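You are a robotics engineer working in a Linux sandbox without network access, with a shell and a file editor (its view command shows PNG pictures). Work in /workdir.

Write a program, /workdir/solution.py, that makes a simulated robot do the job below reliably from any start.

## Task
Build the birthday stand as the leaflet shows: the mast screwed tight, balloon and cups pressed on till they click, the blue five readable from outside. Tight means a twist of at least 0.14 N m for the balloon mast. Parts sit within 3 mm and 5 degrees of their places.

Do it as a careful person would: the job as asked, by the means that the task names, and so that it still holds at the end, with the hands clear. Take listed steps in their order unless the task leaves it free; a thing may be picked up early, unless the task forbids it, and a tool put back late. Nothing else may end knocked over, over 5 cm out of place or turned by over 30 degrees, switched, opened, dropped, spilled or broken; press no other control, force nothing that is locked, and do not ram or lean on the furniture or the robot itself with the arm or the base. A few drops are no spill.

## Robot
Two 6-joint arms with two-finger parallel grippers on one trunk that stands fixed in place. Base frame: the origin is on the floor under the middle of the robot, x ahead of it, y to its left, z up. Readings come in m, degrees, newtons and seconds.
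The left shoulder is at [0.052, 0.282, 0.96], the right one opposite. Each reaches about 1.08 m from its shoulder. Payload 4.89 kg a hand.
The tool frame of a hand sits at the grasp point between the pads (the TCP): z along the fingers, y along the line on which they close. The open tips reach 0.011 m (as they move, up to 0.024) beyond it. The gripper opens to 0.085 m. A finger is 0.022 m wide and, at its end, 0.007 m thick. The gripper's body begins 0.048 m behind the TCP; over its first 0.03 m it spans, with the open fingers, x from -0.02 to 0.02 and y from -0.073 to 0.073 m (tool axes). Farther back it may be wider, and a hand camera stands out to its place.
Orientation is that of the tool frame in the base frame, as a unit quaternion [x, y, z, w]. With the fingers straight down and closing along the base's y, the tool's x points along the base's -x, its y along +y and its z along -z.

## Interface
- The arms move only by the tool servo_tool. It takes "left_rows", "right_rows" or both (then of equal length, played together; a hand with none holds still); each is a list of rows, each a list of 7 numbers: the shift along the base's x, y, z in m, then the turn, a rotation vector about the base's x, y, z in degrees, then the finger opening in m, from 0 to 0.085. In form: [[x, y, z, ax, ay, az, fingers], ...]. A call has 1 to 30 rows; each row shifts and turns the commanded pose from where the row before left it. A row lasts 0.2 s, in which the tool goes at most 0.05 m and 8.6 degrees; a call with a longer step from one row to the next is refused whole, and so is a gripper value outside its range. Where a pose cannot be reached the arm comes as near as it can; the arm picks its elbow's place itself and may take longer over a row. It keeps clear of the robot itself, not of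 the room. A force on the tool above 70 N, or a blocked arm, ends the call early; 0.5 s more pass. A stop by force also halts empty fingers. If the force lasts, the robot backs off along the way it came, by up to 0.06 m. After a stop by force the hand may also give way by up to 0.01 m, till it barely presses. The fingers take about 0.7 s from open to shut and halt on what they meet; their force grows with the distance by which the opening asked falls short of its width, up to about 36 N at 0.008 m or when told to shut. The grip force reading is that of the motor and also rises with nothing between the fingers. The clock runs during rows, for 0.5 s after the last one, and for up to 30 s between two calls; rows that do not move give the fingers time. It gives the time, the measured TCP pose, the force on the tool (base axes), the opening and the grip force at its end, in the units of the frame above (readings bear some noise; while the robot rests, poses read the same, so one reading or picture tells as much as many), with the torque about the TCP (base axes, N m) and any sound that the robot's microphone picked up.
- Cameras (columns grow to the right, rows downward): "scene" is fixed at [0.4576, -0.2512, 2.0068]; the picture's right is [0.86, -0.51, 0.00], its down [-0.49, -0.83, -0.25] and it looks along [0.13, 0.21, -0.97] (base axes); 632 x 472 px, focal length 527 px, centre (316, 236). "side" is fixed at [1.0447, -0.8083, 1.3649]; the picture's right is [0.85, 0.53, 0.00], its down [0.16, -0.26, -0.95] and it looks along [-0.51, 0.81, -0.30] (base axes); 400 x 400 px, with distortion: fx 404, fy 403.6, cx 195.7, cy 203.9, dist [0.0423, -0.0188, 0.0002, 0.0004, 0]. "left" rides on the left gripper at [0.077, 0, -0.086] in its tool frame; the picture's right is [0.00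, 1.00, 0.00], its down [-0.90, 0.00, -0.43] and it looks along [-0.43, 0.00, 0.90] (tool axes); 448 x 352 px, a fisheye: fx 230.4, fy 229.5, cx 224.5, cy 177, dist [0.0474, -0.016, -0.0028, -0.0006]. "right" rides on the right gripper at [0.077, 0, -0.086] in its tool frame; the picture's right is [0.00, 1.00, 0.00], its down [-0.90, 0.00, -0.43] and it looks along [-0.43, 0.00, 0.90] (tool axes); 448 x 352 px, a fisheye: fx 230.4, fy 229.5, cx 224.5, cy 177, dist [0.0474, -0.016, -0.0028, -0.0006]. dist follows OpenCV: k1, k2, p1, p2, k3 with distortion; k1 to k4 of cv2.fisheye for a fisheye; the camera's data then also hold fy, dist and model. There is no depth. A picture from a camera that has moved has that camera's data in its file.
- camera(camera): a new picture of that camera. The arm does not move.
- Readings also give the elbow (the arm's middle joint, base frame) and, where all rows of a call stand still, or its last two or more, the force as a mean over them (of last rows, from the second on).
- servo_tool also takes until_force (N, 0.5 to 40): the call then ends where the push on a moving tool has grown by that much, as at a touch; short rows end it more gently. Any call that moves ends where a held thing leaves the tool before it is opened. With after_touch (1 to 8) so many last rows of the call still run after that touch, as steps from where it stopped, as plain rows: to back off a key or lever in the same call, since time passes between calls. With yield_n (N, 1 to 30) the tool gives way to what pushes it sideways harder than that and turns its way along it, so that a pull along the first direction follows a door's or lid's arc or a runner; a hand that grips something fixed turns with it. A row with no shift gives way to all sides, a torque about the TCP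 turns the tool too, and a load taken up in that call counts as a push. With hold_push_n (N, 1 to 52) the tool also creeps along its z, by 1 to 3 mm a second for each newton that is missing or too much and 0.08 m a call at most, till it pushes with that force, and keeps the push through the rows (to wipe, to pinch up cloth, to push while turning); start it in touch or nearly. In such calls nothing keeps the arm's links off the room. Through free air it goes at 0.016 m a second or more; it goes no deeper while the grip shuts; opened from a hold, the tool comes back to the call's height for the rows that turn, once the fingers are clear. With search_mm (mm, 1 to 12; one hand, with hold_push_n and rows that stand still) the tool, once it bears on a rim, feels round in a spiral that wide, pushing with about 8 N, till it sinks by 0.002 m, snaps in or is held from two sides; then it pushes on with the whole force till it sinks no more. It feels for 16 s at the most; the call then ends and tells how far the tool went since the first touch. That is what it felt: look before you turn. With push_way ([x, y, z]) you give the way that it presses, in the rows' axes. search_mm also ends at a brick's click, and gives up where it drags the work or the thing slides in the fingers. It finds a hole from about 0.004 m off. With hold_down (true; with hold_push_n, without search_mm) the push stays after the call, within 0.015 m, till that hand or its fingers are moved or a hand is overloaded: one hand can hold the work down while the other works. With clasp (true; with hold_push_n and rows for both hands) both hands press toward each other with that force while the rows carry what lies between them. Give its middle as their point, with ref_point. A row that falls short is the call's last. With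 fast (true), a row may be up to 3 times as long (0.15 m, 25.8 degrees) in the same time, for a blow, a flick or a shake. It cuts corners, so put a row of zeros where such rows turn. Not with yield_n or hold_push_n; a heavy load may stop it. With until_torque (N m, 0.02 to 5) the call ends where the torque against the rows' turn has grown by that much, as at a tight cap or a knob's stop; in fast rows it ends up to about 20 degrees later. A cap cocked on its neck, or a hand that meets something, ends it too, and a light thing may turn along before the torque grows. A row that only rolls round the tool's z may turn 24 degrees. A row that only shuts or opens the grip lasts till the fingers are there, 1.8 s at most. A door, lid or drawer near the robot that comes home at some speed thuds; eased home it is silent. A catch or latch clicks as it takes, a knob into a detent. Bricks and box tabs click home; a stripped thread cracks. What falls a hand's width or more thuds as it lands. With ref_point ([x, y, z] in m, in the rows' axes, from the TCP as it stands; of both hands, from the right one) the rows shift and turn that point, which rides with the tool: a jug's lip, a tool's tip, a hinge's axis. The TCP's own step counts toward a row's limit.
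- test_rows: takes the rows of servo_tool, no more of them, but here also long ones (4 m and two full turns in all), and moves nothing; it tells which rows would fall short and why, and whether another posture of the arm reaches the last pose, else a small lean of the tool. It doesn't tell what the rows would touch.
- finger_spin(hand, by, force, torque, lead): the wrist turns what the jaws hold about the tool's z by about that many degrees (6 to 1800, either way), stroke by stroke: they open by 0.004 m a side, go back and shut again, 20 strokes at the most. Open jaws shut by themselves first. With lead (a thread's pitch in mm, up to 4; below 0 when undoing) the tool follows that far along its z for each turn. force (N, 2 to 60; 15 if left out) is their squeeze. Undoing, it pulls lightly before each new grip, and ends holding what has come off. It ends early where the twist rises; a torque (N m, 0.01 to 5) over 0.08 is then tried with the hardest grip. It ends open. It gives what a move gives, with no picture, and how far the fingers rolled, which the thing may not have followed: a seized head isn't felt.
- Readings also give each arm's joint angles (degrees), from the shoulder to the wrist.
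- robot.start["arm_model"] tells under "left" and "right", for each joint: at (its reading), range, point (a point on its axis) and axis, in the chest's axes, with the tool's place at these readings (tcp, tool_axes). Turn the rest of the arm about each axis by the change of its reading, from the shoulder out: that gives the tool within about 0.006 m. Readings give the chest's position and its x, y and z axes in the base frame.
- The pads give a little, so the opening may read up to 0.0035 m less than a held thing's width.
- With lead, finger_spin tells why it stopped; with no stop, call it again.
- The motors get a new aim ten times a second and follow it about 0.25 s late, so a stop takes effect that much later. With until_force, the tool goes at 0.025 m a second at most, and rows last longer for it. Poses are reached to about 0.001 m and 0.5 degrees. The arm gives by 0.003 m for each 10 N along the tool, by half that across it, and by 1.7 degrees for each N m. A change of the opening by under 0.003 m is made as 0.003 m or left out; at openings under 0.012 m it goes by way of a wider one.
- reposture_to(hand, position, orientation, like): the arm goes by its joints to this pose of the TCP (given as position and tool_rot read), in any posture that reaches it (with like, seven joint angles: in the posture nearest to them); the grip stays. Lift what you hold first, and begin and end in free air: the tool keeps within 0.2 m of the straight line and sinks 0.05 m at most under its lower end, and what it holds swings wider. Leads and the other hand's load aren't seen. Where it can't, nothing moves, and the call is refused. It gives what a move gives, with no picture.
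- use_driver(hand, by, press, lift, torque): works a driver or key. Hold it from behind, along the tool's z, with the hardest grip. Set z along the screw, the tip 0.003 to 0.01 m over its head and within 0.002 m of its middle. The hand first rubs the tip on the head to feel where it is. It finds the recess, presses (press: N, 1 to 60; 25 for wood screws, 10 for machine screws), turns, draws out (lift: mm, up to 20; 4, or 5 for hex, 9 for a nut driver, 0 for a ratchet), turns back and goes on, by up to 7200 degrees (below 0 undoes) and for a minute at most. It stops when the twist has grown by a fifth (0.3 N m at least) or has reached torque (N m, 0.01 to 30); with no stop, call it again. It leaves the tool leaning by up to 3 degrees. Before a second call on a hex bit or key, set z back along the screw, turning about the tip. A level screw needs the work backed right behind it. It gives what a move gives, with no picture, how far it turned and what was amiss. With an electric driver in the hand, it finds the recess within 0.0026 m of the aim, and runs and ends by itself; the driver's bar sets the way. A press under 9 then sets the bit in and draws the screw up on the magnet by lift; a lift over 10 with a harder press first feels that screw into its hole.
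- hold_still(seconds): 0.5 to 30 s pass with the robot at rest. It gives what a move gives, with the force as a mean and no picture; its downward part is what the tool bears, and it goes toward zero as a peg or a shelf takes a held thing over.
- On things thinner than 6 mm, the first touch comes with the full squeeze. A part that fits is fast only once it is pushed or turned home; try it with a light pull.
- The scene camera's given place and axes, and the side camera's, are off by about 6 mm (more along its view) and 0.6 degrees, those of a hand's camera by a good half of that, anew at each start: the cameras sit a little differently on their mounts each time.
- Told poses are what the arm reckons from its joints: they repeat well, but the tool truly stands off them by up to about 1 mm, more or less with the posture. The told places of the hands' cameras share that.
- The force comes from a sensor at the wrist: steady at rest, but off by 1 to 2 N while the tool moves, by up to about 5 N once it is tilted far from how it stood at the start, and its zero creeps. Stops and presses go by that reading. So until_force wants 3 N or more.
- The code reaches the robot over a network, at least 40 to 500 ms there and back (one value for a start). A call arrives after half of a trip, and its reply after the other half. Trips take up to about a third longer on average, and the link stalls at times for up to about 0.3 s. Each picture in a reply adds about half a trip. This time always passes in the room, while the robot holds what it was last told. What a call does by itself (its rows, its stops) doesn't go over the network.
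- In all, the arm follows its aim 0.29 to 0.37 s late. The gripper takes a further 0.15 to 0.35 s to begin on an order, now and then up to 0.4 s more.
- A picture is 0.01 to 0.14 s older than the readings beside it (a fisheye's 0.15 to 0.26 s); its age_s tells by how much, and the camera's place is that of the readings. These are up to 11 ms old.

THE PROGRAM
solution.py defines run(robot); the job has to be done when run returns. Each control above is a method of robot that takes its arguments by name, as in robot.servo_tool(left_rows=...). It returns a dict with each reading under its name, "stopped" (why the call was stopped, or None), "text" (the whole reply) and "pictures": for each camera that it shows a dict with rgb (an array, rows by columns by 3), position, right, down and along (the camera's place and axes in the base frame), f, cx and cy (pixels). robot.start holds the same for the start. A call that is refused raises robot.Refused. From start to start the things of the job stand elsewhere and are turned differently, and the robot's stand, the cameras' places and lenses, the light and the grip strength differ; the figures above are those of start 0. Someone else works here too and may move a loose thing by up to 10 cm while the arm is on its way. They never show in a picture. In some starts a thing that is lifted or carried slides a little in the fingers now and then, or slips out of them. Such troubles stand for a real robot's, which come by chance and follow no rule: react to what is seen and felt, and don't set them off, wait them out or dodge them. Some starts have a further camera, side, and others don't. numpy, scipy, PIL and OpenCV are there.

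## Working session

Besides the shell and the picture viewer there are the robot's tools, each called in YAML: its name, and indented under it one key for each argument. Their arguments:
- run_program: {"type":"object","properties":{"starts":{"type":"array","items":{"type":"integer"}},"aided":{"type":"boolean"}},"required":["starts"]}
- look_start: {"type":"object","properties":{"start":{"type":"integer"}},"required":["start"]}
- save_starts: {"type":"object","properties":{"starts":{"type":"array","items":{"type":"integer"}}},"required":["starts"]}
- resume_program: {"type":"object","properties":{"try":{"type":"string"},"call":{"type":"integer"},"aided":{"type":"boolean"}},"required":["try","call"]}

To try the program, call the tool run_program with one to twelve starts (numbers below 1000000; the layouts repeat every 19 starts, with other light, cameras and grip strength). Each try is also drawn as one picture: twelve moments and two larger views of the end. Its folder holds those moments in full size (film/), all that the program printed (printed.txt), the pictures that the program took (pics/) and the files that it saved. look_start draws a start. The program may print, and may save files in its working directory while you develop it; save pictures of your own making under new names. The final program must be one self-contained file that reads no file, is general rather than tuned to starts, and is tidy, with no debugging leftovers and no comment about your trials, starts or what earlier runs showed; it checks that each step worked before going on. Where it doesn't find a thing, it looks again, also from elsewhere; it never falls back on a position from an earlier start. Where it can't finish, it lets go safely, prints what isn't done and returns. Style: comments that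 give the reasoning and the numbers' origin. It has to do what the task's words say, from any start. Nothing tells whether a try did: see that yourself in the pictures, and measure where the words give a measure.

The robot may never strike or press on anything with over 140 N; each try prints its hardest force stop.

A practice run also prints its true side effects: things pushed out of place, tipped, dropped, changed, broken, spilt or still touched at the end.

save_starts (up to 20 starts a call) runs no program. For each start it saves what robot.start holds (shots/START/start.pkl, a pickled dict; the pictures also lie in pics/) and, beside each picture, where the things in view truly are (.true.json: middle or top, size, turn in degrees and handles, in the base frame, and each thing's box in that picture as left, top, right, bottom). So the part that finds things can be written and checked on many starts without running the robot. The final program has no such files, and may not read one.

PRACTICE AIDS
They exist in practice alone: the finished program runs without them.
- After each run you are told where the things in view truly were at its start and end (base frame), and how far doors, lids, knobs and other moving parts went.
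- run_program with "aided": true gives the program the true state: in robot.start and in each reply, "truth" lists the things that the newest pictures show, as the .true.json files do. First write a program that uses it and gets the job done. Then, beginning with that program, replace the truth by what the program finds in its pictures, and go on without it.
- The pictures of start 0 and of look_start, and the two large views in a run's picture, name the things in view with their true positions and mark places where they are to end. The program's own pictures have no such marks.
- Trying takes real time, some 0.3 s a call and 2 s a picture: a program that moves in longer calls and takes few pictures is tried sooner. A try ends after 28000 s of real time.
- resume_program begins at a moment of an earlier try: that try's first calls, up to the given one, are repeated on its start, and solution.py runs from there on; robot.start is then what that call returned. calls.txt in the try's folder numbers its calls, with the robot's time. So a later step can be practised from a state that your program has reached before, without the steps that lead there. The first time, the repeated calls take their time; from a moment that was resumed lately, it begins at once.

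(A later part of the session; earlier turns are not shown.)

```bash
cd /workdir && wc -l src/*.py && cat src/j_build.py
```

```text
   178 src/a_geometry.py
    90 src/b_robot_model.py
   227 src/c_kit.py
   148 src/d_view.py
   290 src/e_find.py
   191 src/f_table.py
   217 src/g_arms.py
   282 src/h_plan.py
   263 src/i_eyes.py
   362 src/j_build.py
  2248 total


# ---------------------------------------------------------------------------------------------
# Building
# ---------------------------------------------------------------------------------------------

TABLE_GUESS = 0.96                          # the arms' own mounting height, until the table is measured
TOUCH = 4                                   # N; the force reading wanders by 1 to 2 N while the tool moves
SEATING = 8                                 # N; slides a peg down a hole's chamfer without dragging the stand
# N: first in the grip, then under the fingertips. Cups click at 14 to 27 N, the balloon at about 7.
PRESSES = {CUP: (30, 42, 52), BALLOON: (13, 20, 30)}
STIFFNESS = 2500                            # N/m, of arm and servo together when pressing down
PROUD = 1.8 * MM                            # a part felt to stand no higher than this over its place is home
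THREAD_LENGTH = 6 * MM                      # how far over its place the mast may rest on the start of its thread
THREAD_PITCH = 1.25                         # mm, the usual one for an 8 mm stud
# N m for each turn and a half; the mast is home after three and a half. All are over the 0.14 asked
# for, and the last allow for a weak grip: at full strength the pads slip at a little over 0.2.
TWISTS = (0.2, 0.2, 0.2, 0.18, 0.16)
DOWNWARD = [0, 0, -1]
EMPTY = 4 * MM                              # shut fingers that read less hold nothing
ATTEMPTS = 12                               # for any one step
ATTEMPTS_PER_HOLD = 3                       # after these the part is put down and taken anew


class Builder:
    def __init__(self, robot):
        self.arms, self.table = Arms(robot), Table(TABLE_GUESS)
        self.eyes = Eyes(self.arms, self.table)
        self.undone = leaflet_steps()
        self.hand = None                    # the one that last set a part in its seat
        self.felt_home = False              # whether that part then clicked, went all the way in or came tight
        self.tries_with_hold = 0

    def wanted(self):
        return collections.Counter(goal.kind for goal in self.undone if goal not in self.table.mounted)

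    def holder(self):
        return next((hand for hand in HANDS if self.arms.load[hand]), None)

    def persist(self, action, *arguments):
        self.table.shunned = []
        for _ in range(ATTEMPTS):
            try:
                return action(*arguments)
            except Setback as setback:
                print(f'Trying again: {setback}.')
                self.table.shunned += [self.arms.tool(hand) for hand in HANDS]
                self.check_loads()
        raise Setback('too many attempts have failed')

    def check_loads(self):
        """Forgets a load that is no longer between the fingers."""
        for hand in HANDS:
            if self.arms.load[hand]:
                self.arms.rest(hand)
                if self.arms.width(hand) < EMPTY:
                    self.arms.load[hand] = None

    def get_bearings(self):
        self.eyes.survey(self.wanted())
        self.eyes.calibrate()

    # Taking a part

    def choose(self, goal):
        """The loose part that is best brought to a place next, and the way to take it."""
        table, kind = self.table, goal.kind
        self.eyes.survey(self.wanted(), kind)
        self.eyes.sweep(kind, self.wanted())
        if not table.of_kind(kind):
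            raise Setback(f'no {kind.name} is to be seen')
        # A part that has landed on the stand is in the way of the others, so it goes first.
        parts = [part for part in table.of_kind(kind) if table.on_stand(part.middle)] or table.of_kind(kind)
        plans = [(part, plan_taking(table, part, goal)) for part in parts]
        return min(plans, key=lambda plan: min(plan[1].cost, 99) + 4 * (1 - plan[0].score))

    def take(self, goal):
        arms, eyes, table, deed = self.arms, self.eyes, self.table, f'take the {goal.kind.name}'
        part, way = self.choose(goal)
        hand = way.hand if way.cost < np.inf else HANDS[int(part.middle[1] < 0)]
        eyes.park([OTHER[hand]])
        arms.set_fingers(hand, 0.085)
        # The first look is along the line on which the fingers will close, the second across it.
        for _ in range(2):
            line = None if way.tool is None else way.tool[:3, 1]
            first = eyes.look_across(hand, part.middle, line, part)
            part = eyes.confirm(first, part, self.wanted())
            way = plan_taking(table, part, goal, [hand])
            if way.cost == np.inf and plan_taking(table, part, goal, [OTHER[hand]]).cost == np.inf:
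                self.shove(part)
            self.feasible(way, deed)
            if line is not None and abs(dot(line, way.tool[:3, 1])) > 0.8:
                break
        arms.set_fingers(hand, way.opening)
        eyes.move(hand, backed(way.tool, BACK_OFF))
        part = eyes.locate([first, eyes.look(hand, part.middle)], part)
        way = self.feasible(way_to_take(table, part, hand, way.grip, way.tool), deed)
        self.grasp(way, part)
        table.loose.remove(part)
        table.emptied.append(part.middle)
        self.tries_with_hold = 0
        if part.sunk:
            self.ease_out(way, part)
        upright = part.pose[2, 2] > 0.9     # then it may stand in a hole, and comes out along its axis
        if not arms.line(hand, pose(LIFT * (z_axis(part.pose) if upright else UP)) @ way.tool, 8 * MM):
            raise Setback(f'lifting the {part.kind.name} was stopped: {arms.reading["stopped"]}')
        return hand

    def ease_out(self, way, part):
        """Wiggles a gripped part most of the way out of its hole.

        A peg that binds takes the light rack up with it. That shows as about 2 N of weight, against
        up to 1 N of drift in the reading, and the rack drops back when the fingers open.
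        """
        arms, hand = self.arms, way.hand
        rise = pose(np.linspace(0, part.sunk - 3 * MM, 25)[:, None] * UP) @ turn('z', np.sin(np.arange(25) * np.pi / 2))
        for _ in range(3):
            before = arms.bearing(hand)
            arms.play(hand, steps_through(part.pose @ rise @ inverse(part.pose) @ way.tool))
            if before - arms.bearing(hand) < 1.3:
                return
            arms.set_fingers(hand, way.opening)
            arms.line(hand, way.tool, 3 * MM)
            arms.set_fingers(hand, 0.0)

    def shove(self, part):
        """Pushes a part that lies too close to something to where it can be gripped."""
        way, shift = way_to_shove(self.table, part)
        arms, hand = self.arms, self.feasible(way, f'get at the {part.kind.name}').hand
        self.come_over(way)
        if arms.line(hand, way.tool, 4 * MM, until_force=TOUCH):
            arms.shift(hand, shift, 3 * MM, until_force=TOUCH)
        arms.shift(hand, LIFT * UP)

    def come_over(self, way):
        """Brings the shut fingertips over the pose at which they are to press."""
        self.eyes.park([OTHER[way.hand]])
        self.arms.set_fingers(way.hand, 0.0)
        self.eyes.move(way.hand, raised(way.tool, LIFT))
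        self.arms.unloaded = self.arms.bearing(way.hand)

    @staticmethod
    def feasible(way, deed):
        if way.cost == np.inf:
            raise Setback(f'no clear way to {deed}')
        return way

    def grasp(self, way, part):
        """Goes straight in, shuts, and checks by the width that the part is held as planned."""
        arms, hand = self.arms, way.hand
        arms.set_fingers(hand, way.opening)
        arms.line(hand, backed(way.tool, BACK_OFF - 10 * MM))
        arms.line(hand, way.tool, 5 * MM, until_force=TOUCH + 2)
        if length(origin(arms.tool(hand)) - origin(way.tool)) < 3 * MM:
            arms.set_fingers(hand, 0.0)
            if abs(arms.width(hand) - way.grip.width) < 3 * MM:
                arms.load[hand] = Part(part.kind, inverse(arms.tool(hand)) @ way.tool @ inverse(way.grip.tool))
                return
            arms.set_fingers(hand, way.opening)
        arms.line(hand, backed(way.tool, BACK_OFF))
        raise Setback(f'the grip on the {part.kind.name} missed')

    def let_go(self, hand):
        """Opens a little and draws back along the fingers."""
        self.arms.load[hand] = None
        self.arms.set_fingers(hand, self.arms.width(hand) + RELEASE)
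        self.arms.line(hand, backed(self.arms.tool(hand), BACK_OFF), 12 * MM)

    def put_down(self, hand):
        way = way_to_put_down(self.table, hand, self.arms.load[hand], self.arms.width(hand))
        if way.cost < np.inf:
            self.eyes.park([OTHER[hand]])
            self.eyes.move(hand, raised(way.tool, LIFT))
        self.arms.shift(hand, -0.3 * UP, 3 * MM, until_force=TOUCH)
        self.let_go(hand)

    def hand_over(self, giver, goal):
        arms, eyes = self.arms, self.eyes
        meeting = plan_hand_over(self.table, goal, giver, arms.load[giver], arms.width(giver))
        if meeting is None:
            self.put_down(giver)
            raise Setback(f'the {goal.kind.name} has to be taken anew')
        give, take = meeting
        before = give.tool @ arms.load[giver].pose
        eyes.move(giver, give.tool)
        arms.set_fingers(take.hand, take.opening)
        eyes.move(take.hand, backed(take.tool, BACK_OFF))
        eyes.measure_load(giver, [eyes.look(hand, origin(self.table.stand)) for hand in HANDS])
        part = arms.load[giver].moved(arms.tool(giver))
        take.tool = part.pose @ inverse(before) @ take.tool
        self.grasp(take, part)
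        self.let_go(giver)
        return take.hand

    # Setting it home

    def aim(self, hand, goal):
        """Hovers by the seat and measures the part against the stand; gives the tool's pose at home."""
        arms, eyes, table = self.arms, self.eyes, self.table
        way, refound = way_to_place(table, goal, hand, arms.load[hand].pose, arms.width(hand)), False
        for _ in range(4):
            before = self.feasible(way, f'place the {goal.kind.name}').tool
            eyes.park([OTHER[hand]])
            eyes.move(hand, hovering(before, goal.kind))
            trusted = eyes.sight_seat(hand, goal) or refound
            if not trusted:
                eyes.refind_stand(OTHER[hand])
                refound = True
            way = way_to_place(table, goal, hand, arms.load[hand].pose, arms.width(hand), before)
            if trusted and way.cost < np.inf and length(origin(way.tool - before)) < 12 * MM:
                return way.tool
        raise Setback(f'the {goal.kind.name} and its seat do not keep still')

    def push(self, hand, force, **options):
        """Presses straight down with a force, then takes the push off again; gives the tool's pose under it."""
        arms = self.arms
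        arms.rest(hand, 4, hold_push_n=force, push_way=DOWNWARD, **options)
        pressed = arms.tool(hand)
        for _ in range(5):
            excess = arms.force(hand)[2] - arms.unloaded
            if excess < 2.5:
                break
            arms.play(hand, [[0, 0, excess / STIFFNESS, 0, 0, 0]])
        return pressed

    def touch_down(self, hand, tool):
        """Comes straight down to a little below a pose; tells whether it met something on the way."""
        way = origin(tool - self.arms.tool(hand))[2] - 6 * MM
        return not self.arms.shift(hand, way * UP, 2 * MM, until_force=TOUCH)

    def insert(self, hand, goal, home):
        """Lowers the load into its seat, feeling for it if need be; tells whether it went home."""
        arms, kind, depth = self.arms, goal.kind, goal.kind.entry - goal.kind.seat
        # Until it is this far in, a part would topple if let go of or pressed hard. A cup meets the ribs
        # of its hole at 3.7 mm; the others go further under a light push.
        safe = depth - (2.5 if kind is CUP else 4) * MM

        def short():
            if arms.width(hand) < EMPTY:
                raise Setback(f'the {kind.name} has slipped out')
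            return origin(arms.tool(hand) - home)[2]

        arms.line(hand, raised(home, depth + HOVER / 2))
        arms.line(hand, raised(home, depth + 5 * MM), 8 * MM)
        arms.heard.clear()
        arms.unloaded = arms.force(hand)[2]                 # the reading's zero depends on how the tool is turned
        self.touch_down(hand, home)
        if short() > (THREAD_LENGTH if kind is MAST else PROUD):
            self.push(hand, SEATING)
        if short() > safe:
            self.push(hand, SEATING, search_mm=3.5)
            off = origin(home - arms.tool(hand)) * [1, 1, 0]
            if short() > safe:
                arms.shift(hand, HOVER * UP)
                raise Setback(f'the {kind.name} did not find its seat')
            if short() > depth / 2 and length(off) > 1.5 * MM:      # the search has overshot and cocked it
                arms.shift(hand, off - MM * unit(off), MM, until_force=TOUCH)
        if kind is MAST:
            return self.screw(hand, goal)
        if kind in PRESSES:
            if not arms.clicked():
                self.push(hand, PRESSES[kind][0])
            return arms.clicked()
        if short() > PROUD:
            self.touch_down(hand, home)
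        return short() < PROUD

    def screw(self, hand, goal):
        """Spins the mast down; tells whether the twist at the wrist then reached one of those asked for."""
        arms, grip = self.arms, MAST.grips[0]
        self.eyes.park([OTHER[hand]])
        if not arms.load[hand] or tilt(arms.tool(hand)) > 1.5:              # the hand has to be in line with it
            way = way_to_place(self.table.without(goal), goal, hand, inverse(grip.tool), grip.width, arms.tool(hand))
            arms.set_fingers(hand, grip.width + RELEASE)
            arms.line(hand, self.feasible(way, 'turn the mast').tool, 3 * MM, until_force=TOUCH + 2)
        for twist in TWISTS:
            reply = arms.call('finger_spin', hand=hand, by=540, force=15, torque=twist, lead=THREAD_PITCH)
            arms.order[hand] = arms.width(hand)
            if 'torque asked for' in (reply['stopped'] or ''):
                return True
        return False

    def place(self, goal):
        arms, table = self.arms, self.table
        self.tries_with_hold += 1
        if self.holder() and self.tries_with_hold > ATTEMPTS_PER_HOLD:
            self.put_down(self.holder())
        hand = self.holder() or self.take(goal)
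        if way_to_place(table, goal, hand, arms.load[hand].pose, arms.width(hand)).cost == np.inf:
            hand = self.hand_over(hand, goal)
        self.hand, self.felt_home = hand, self.insert(hand, goal, self.aim(hand, goal))
        table.mounted.append(goal)
        self.let_go(hand)

    # Making sure

    def press_on(self, goal, looks_home):
        """Presses on a part with the shut fingertips; gives by how much it then is off its height."""
        arms, kind = self.arms, goal.kind
        ways = [way_to_press(self.table, goal, hand) for hand in (self.hand, OTHER[self.hand])]
        way = ways[int(ways[0].cost == np.inf)]
        if way.cost == np.inf and kind not in (MAST, *PRESSES):     # what only drops into its hole can be left to the eye
            return 0.0 if looks_home else np.inf
        self.feasible(way, f'press on the {kind.name}')
        hand = self.hand = way.hand
        self.come_over(way)
        off = np.inf
        if self.touch_down(hand, way.tool):
            for force in PRESSES[kind][1:] if kind in PRESSES else [SEATING]:
                off = abs(origin(self.push(hand, force) - way.tool)[2])
                if off < PROUD:
                    break
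        arms.line(hand, raised(way.tool, BACK_OFF))
        return off

    def secure(self, goal):
        """Checks a part that has been let go of by eye and, in any doubt, by pressing on it."""
        eyes, table, kind = self.eyes, self.table, goal.kind
        looks_home = eyes.inspect(self.hand, goal)
        if not (looks_home and self.felt_home):
            off = self.press_on(goal, looks_home)
            if kind is MAST and off < THREAD_LENGTH and (off > PROUD or not self.felt_home):
                self.felt_home = self.screw(self.hand, goal)
                self.let_go(self.hand)
                raise Setback('the mast was not yet tight')
            if off > PROUD:
                table.mounted.remove(goal)
                raise Setback(f'the {kind.name} is not home')
        eyes.park([OTHER[self.hand]])
        if kind is FIVE and eyes.seen_reversed(self.hand, goal):
            table.mounted.remove(goal)
            table.loose.append(Part(kind, table.stand @ goal.pose @ turn('z', 180)))
            raise Setback('the five faces inward')

    def mount(self, goal):
        if goal not in self.table.mounted:
            self.place(goal)
        self.secure(goal)

    def build(self):
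        self.persist(self.get_bearings)
        while self.undone:
            self.persist(self.mount, self.undone[0])
            del self.undone[0]

    def stand_clear(self):
        """Sets down whatever is still held and takes both hands away."""
        for hand in HANDS:
            if self.arms.load[hand]:
                self.persist(self.put_down, hand)
        self.persist(self.eyes.park)


def run(robot):
    builder = Builder(robot)
    for stage in (builder.build, builder.stand_clear):
        try:
            stage()
        except Setback as setback:
            print(f'Giving up: {setback}.')
    undone = ', '.join(goal.kind.name for goal in builder.undone)
    print(f'Not done: {undone}.' if undone else 'The birthday stand is built.')
```

```bash
cd /workdir && cat src/i_eyes.py
```

```text
# ---------------------------------------------------------------------------------------------
# Looking
# ---------------------------------------------------------------------------------------------

WORK_RADIUS = 0.55                          # parts are sought this far round the stand
CLOSE = 0.17                                # from this far a hand camera has about 1.4 pixels to the mm
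FROM_ABOVE = looking_along(slanting(np.arange(0, 360, 30), 65))
# Roll and lean of the tool for calibrating: rolls show up a camera's sideways error, leans that along the tool.
CALIBRATION_TURNS = ((-110, -20), (-40, 20), (30, -20), (100, 20))


class Eyes:
    """Takes pictures and keeps the table's record, with the corrections found for each camera's told pose."""

    def __init__(self, arms, table):
        self.arms, self.table = arms, table
        self.trim = dict.fromkeys(('scene', *HANDS), np.eye(4))
        self.at_first = None                # the scene camera's picture before anything was touched

    def park(self, hands=HANDS):
        for hand in hands:
            self.arms.travel(hand, PARKED, self.table)

    def move(self, hand, tool):
        self.arms.travel(hand, joints_for(hand, tool)[0], self.table)

    def look(self, camera, middle):
        """A picture of the table round a point, with the robot's own arms marked as hiding it."""
        if camera in HANDS:
            self.arms.rest(camera)          # the arm is 0.37 s late and a picture up to 0.26 s old
        view = View(self.arms.robot.camera(camera=camera)['pictures'][camera], self.trim[camera])
        for hand in HANDS:
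            if hand == camera:
                view.cover([b.at(self.arms.tool(hand)).skin(15 * MM) for b in gripper_blocks(self.arms.width(hand))[:-1]])
            else:
                view.cover([b.at(STANDING, 2 * MM if camera in HANDS else 10 * MM).corners() for b in self.arms.blocks(hand)])
        view.read_colours(np.r_[middle[:2], self.table.level])
        return view

    def look_from(self, hand, point, distance, misfit=FROM_ABOVE, subject=None):
        shape = Shape(hand, [self.arms.width(hand)], self.arms.load[hand])
        table = self.table.beside(self.arms.blocks(OTHER[hand]))
        self.move(hand, viewpoint(table, shape, point, distance, misfit, subject))
        return self.look(hand, point)

    def look_across(self, hand, point, line, subject):
        """A close, slanting view of a point from either end of a level line, or from any side."""
        sides = np.arange(0, 360, 30) if line is None else heading(line) + np.array([0, 180])
        return self.look_from(hand, point, CLOSE, looking_along(slanting(sides, 48)), subject)

    def witness(self, hand, point, line, subject=None):
        """A low view of what the other hand is doing at a point, past the fingers that close along a line."""
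        self.arms.set_fingers(hand, 0.085)
        sights = slanting(heading(line) + np.array([-30, 30, 150, 210]), 32)
        return self.look_from(hand, point, 0.24, looking_along(sights), subject)

    def align(self, view, near):
        """Shifts a view so that it has the stand where the record has it, as the two arms differ by a mm or two."""
        stand, quality = self.table.fit_stand(view, self.table.stand, near)
        if quality > LEAST_FIT:
            view.pose = self.table.stand @ inverse(stand) @ view.pose

    def survey(self, wanted, sought=None):
        """Brings the record up to date from the scene camera, with both arms out of its way."""
        table = self.table
        self.park()
        # Before the stand is known, the search takes in all that both arms can reach.
        middle, half = (np.array([0.65, 0, 0]), 0.35) if table.stand is None else (origin(table.stand), 0.13)
        view = self.look('scene', middle)
        # The hand cameras place the stand better than this one, so it is only sought when it has moved.
        if table.stand is None or table.fit_stand(view, table.stand)[1] < LEAST_FIT:
            stand = table.find_stand(view, middle, half)
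            if stand is not None:
                table.stand = stand
            elif table.stand is None:
                raise Setback('the stand is not to be seen')
        table.find_leaflet(view)
        if table.leaflet is None:
            raise Setback('the leaflet is not to be seen')
        table.note(table.spot(view, wanted, origin(table.stand), WORK_RADIUS, table.phantoms), wanted)
        self.at_first = self.at_first or view
        if len(table.of_kind(sought)) < wanted[sought]:     # it may have rolled away, or lean on something
            changed = ramp(length(blur(view.log - self.at_first.log, 0.7)), 0.08, 0.2)
            view.relent(sought, changed)
            view.shown[sought.name] *= cv2.dilate(changed, np.ones((9, 9), np.uint8))
            table.note(table.spot(view, [sought], origin(table.stand), 1.6 * WORK_RADIUS, table.phantoms, 0.3), wanted)
        table.find_racks(view)

    def sweep(self, kind, wanted):
        """Goes over the table with the hand cameras until all parts of a kind are known."""
        for point in origin(self.table.stand) + np.r_[[[0, 0, 0]], circle(0.2, 6), circle(0.36, 10)]:
            hand = HANDS[int(point[1] < 0)]
            if len(self.table.of_kind(kind)) == wanted[kind]:
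                return
            if gaps(point[None], 0, self.table.leaflet.blocks(), 0.05) > 0.03 and point[0] > FRONT_OF_ROBOT:
                self.park([OTHER[hand]])
                with contextlib.suppress(Setback):          # a spot that cannot be viewed is left out
                    view = self.look_from(hand, point, 0.3)
                    self.table.note(self.table.spot(view, wanted, point, 0.17, self.table.phantoms), wanted)
                    if len(self.table.of_kind(kind)) < wanted[kind]:
                        view.relent(kind)
                        self.table.note(self.table.spot(view, [kind], point, 0.17, self.table.phantoms), wanted)

    def calibrate(self):
        """Finds the stand's true place and the errors of the hand cameras' mounts from views all round it."""
        table, shots = self.table, []
        for hand in HANDS:
            self.park([OTHER[hand]])
            outward = heading(origin(table.stand) - ARM_BASE[hand])
            for roll, lean in CALIBRATION_TURNS:
                like = turn('z', outward + roll) @ turn('y', lean) @ DOWN
                view = self.look_from(hand, origin(table.stand), 0.26, lambda tools, _: swing(tools, like) / 35)
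                stand = table.find_stand(view, origin(table.stand), 0.06, np.arange(-24, 25, 8) * MM)
                if stand is not None:
                    sites = np.array([origin(hole.pose) for hole in HOLES])
                    pixels = view.project(carry(stand, sites))
                    shots.append((hand, view, sites[view.open_at(pixels)], pixels[view.open_at(pixels)]))
        if any(sum(shot[0] == hand for shot in shots) < 3 for hand in HANDS):
            raise Setback('the hand cameras lost sight of the stand')

        def placed(x):
            return dict(zip(HANDS, map(nudge, (x[:6], x[6:12])))), table.stand @ nudge([*x[12:15], 0, 0, x[15]])

        def misses(x):
            trims, stand = placed(x)
            errors = [view.project(carry(view.pose @ inverse(view.told @ trims[hand]) @ stand, sites)) - pixels
                      for hand, view, sites, pixels in shots]
            return np.r_[np.concatenate(errors).ravel() / 0.4, x / sigmas]

        sigmas = np.array(([3.5 * MM] * 3 + [np.radians(0.4)] * 3) * 2 + [0.02] * 4)   # the mounts' stated scatter
        fit = least_squares(misses, np.zeros(16), x_scale=sigmas, loss='soft_l1')
        if np.percentile(np.abs(fit.fun), 90) > 3:
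            raise Setback('the views of the stand disagree')
        trims, stand = placed(fit.x)
        self.trim.update(trims)
        table.set_level(origin(stand)[2] - STAND_HEIGHT)
        table.stand = stand
        # The scene camera is then shifted so that it has the stand in the same place.
        self.park()
        view = self.look('scene', origin(stand))
        from_afar = table.find_stand(view, origin(stand), 0.04)
        if from_afar is None:
            raise Setback('the stand has been moved')
        self.trim['scene'] = inverse(view.told) @ pose(origin(stand - from_afar)) @ view.pose

    def refind_stand(self, hand):
        """Seeks the stand from further off, as after someone has moved it; gives the view that shows it."""
        for distance in (0.24, 0.34):
            view = self.look_from(hand, origin(self.table.stand), distance)
            if self.arms.load[hand]:
                view.cover(self.arms.load[hand].shape(self.arms.tool(hand)))
            stand = self.table.find_stand(view, origin(self.table.stand), 0.12)
            if stand is not None:
                self.table.stand = stand
                return view
        raise Setback('the stand is not where it was')

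    def confirm(self, view, part, wanted):
        """Finds a part again in a close view, and gives it as seen there."""
        table = self.table
        table.loose.remove(part)
        if part.upset:
            view.relent(part.kind)
        found = table.spot(view, wanted, part.middle, 0.02 + part.kind.radius)
        if not any(new.kind is part.kind for new in found):     # it may lean, and then fits no way of resting well
            found += detect(view, part.kind, table.hidden(view, part.middle) | view.showing(table.leaflet.blocks()[0]),
                            table.region(view, part.middle, part.kind.radius), table.ground, table.level, 3)[:1]
        table.note(found, wanted)
        found = [new for new in found if new.kind is part.kind and new in table.loose]
        if not found:
            table.phantoms.append(part)
            raise Setback(f'the {part.kind.name} is not where it was seen')
        return min(found, key=lambda new: length(new.middle - part.middle))

    def locate(self, views, part):
        """A loose part's pose from close views, in the first of which it has been found."""
        table = self.table
        table.loose.remove(part)
        hiddens = [table.hidden(view, part.middle) for view in views]
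        for view in views if part.upset else ():
            view.relent(part.kind)

        def colour(guess):
            return np.mean([overlap(view, guess, hidden) for view, hidden in zip(views, hiddens)])

        # It may lean, or rest on something else than was thought: the first view only fixes the
        # line of sight that it lies on, and the others say where along that line it is.
        sight = unit(part.middle - origin(views[0].pose))
        other = max((part.moved(pose(d * sight)) for d in np.arange(-40, 41, 2) * MM), key=colour)
        fits = [settle(views, part, hiddens, pose(part.middle), [2 * MM, 2 * MM, 0.5 * MM, 0.5, 0.5, 8]),
                settle(views, other, hiddens, pose(other.middle), [2 * MM, 2 * MM, 2 * MM, 7, 7, 8]),
                *tumble(views, other, hiddens)]
        self.debug = [(fit, colour(fit)) for fit in fits]
        merits = [np.sqrt(fit.score * colour(fit)) - doubt for fit, doubt in zip(fits, (0, 0.035, *[0.05] * 4))]
        fit = fits[np.argmax(merits)]
        if fit.score < LEAST_FIT:
            table.phantoms.append(part)
            raise Setback(f'the views of the {part.kind.name} disagree')
        table.loose.append(fit)
        return fit

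    def measure_load(self, hand, views):
        """Finds how the load sits between the pads, which leave it free to slide and pivot along them."""
        load, tool = self.arms.load[hand], self.arms.tool(hand)
        part = load.moved(tool)
        hiddens = [self.table.hidden(view, part.middle) for view in views]
        about = tool @ pose((0, 0, fingertip(self.arms.width(hand)) - 6 * MM))
        wobble = 2 if load.kind is BALLOON else 0.3         # flat pads square up all but a ball
        fit = likelier(settle(views, part, hiddens, about, [1.2 * MM, 0.3 * MM, 1.2 * MM, wobble, 1.5, wobble], 6),
                       settle(views, part, hiddens, about, [4 * MM, 0.3 * MM, 4 * MM, wobble, 6, wobble], 20))
        if fit.score > LEAST_FIT:
            self.arms.load[hand] = fit.moved(inverse(tool))

    def sight_seat(self, hand, goal):
        """Measures the stand and a part that hovers over its seat; tells whether the stand is where it was.

        The hand's own camera sees both along nearly one line, so that its errors cancel, but it cannot
        tell how far along that line the part has slid. The other hand's camera looks on from the side.
        """
        table, tool = self.table, self.arms.tool(hand)
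        part, seat = self.arms.load[hand].moved(tool), origin(table.stand @ goal.pose)
        side = self.witness(OTHER[hand], carry(part.pose, 15 * MM * UP), tool[:3, 1])
        own = self.look(hand, origin(table.stand))
        table.loose.append(part)            # for the moment, as something that hides the stand
        in_place = table.track_stand(own, seat)
        if in_place:
            self.align(side, seat)
        table.loose.remove(part)
        self.measure_load(hand, [own, side])
        return in_place

    def seen_home(self, views, goal):
        """Whether pictures show a part at its place rather than higher up, askew or not at all."""
        home = goal.moved(self.table.stand)
        hiddens = [self.table.without(goal).hidden(view, home.middle) for view in views]
        fit = likelier(settle(views, home, hiddens, home.pose, [0.6 * MM, 0.6 * MM, 0.6 * MM, 1, 1, 1], 4),
                       settle(views, home, hiddens, home.pose, [0.6 * MM, 0.6 * MM, 5 * MM, 3, 3, 2], 14))
        return (fit.score > LEAST_FIT and length(fit.middle - home.middle) < 3 * MM
                and angle(z_axis(fit.pose), UP) < 5)

    def inspect(self, hand, goal):
        """Looks at a part that a hand has just let go of, with both hands' cameras; tells whether it is home."""
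        table = self.table
        own = self.look(hand, origin(table.stand))
        if not table.track_stand(own, origin(table.stand @ goal.pose)):
            own = self.refind_stand(hand)
        middle = goal.moved(table.stand).middle
        side = self.witness(OTHER[hand], middle, self.arms.tool(hand)[:3, 1], goal)
        self.align(side, middle)
        return self.seen_home([own, side], goal)

    def seen_reversed(self, hand, goal):
        """Whether a mounted figure, seen face on, plainly shows its back to the outside."""
        table = self.table
        home = table.stand @ goal.pose
        view = self.look_across(hand, carry(home, goal.kind.middle), home[:3, 1], goal)
        table.track_stand(view, origin(home))
        hiddens = [table.without(goal).hidden(view, origin(home))]
        fits = [settle([view], Part(goal.kind, p), hiddens, p, [MM, MM, MM, 1, 1, 2], 6)
                for p in table.stand @ goal.pose @ turn('z', [0, 180])]
        return likelier(*fits) is fits[1]
```

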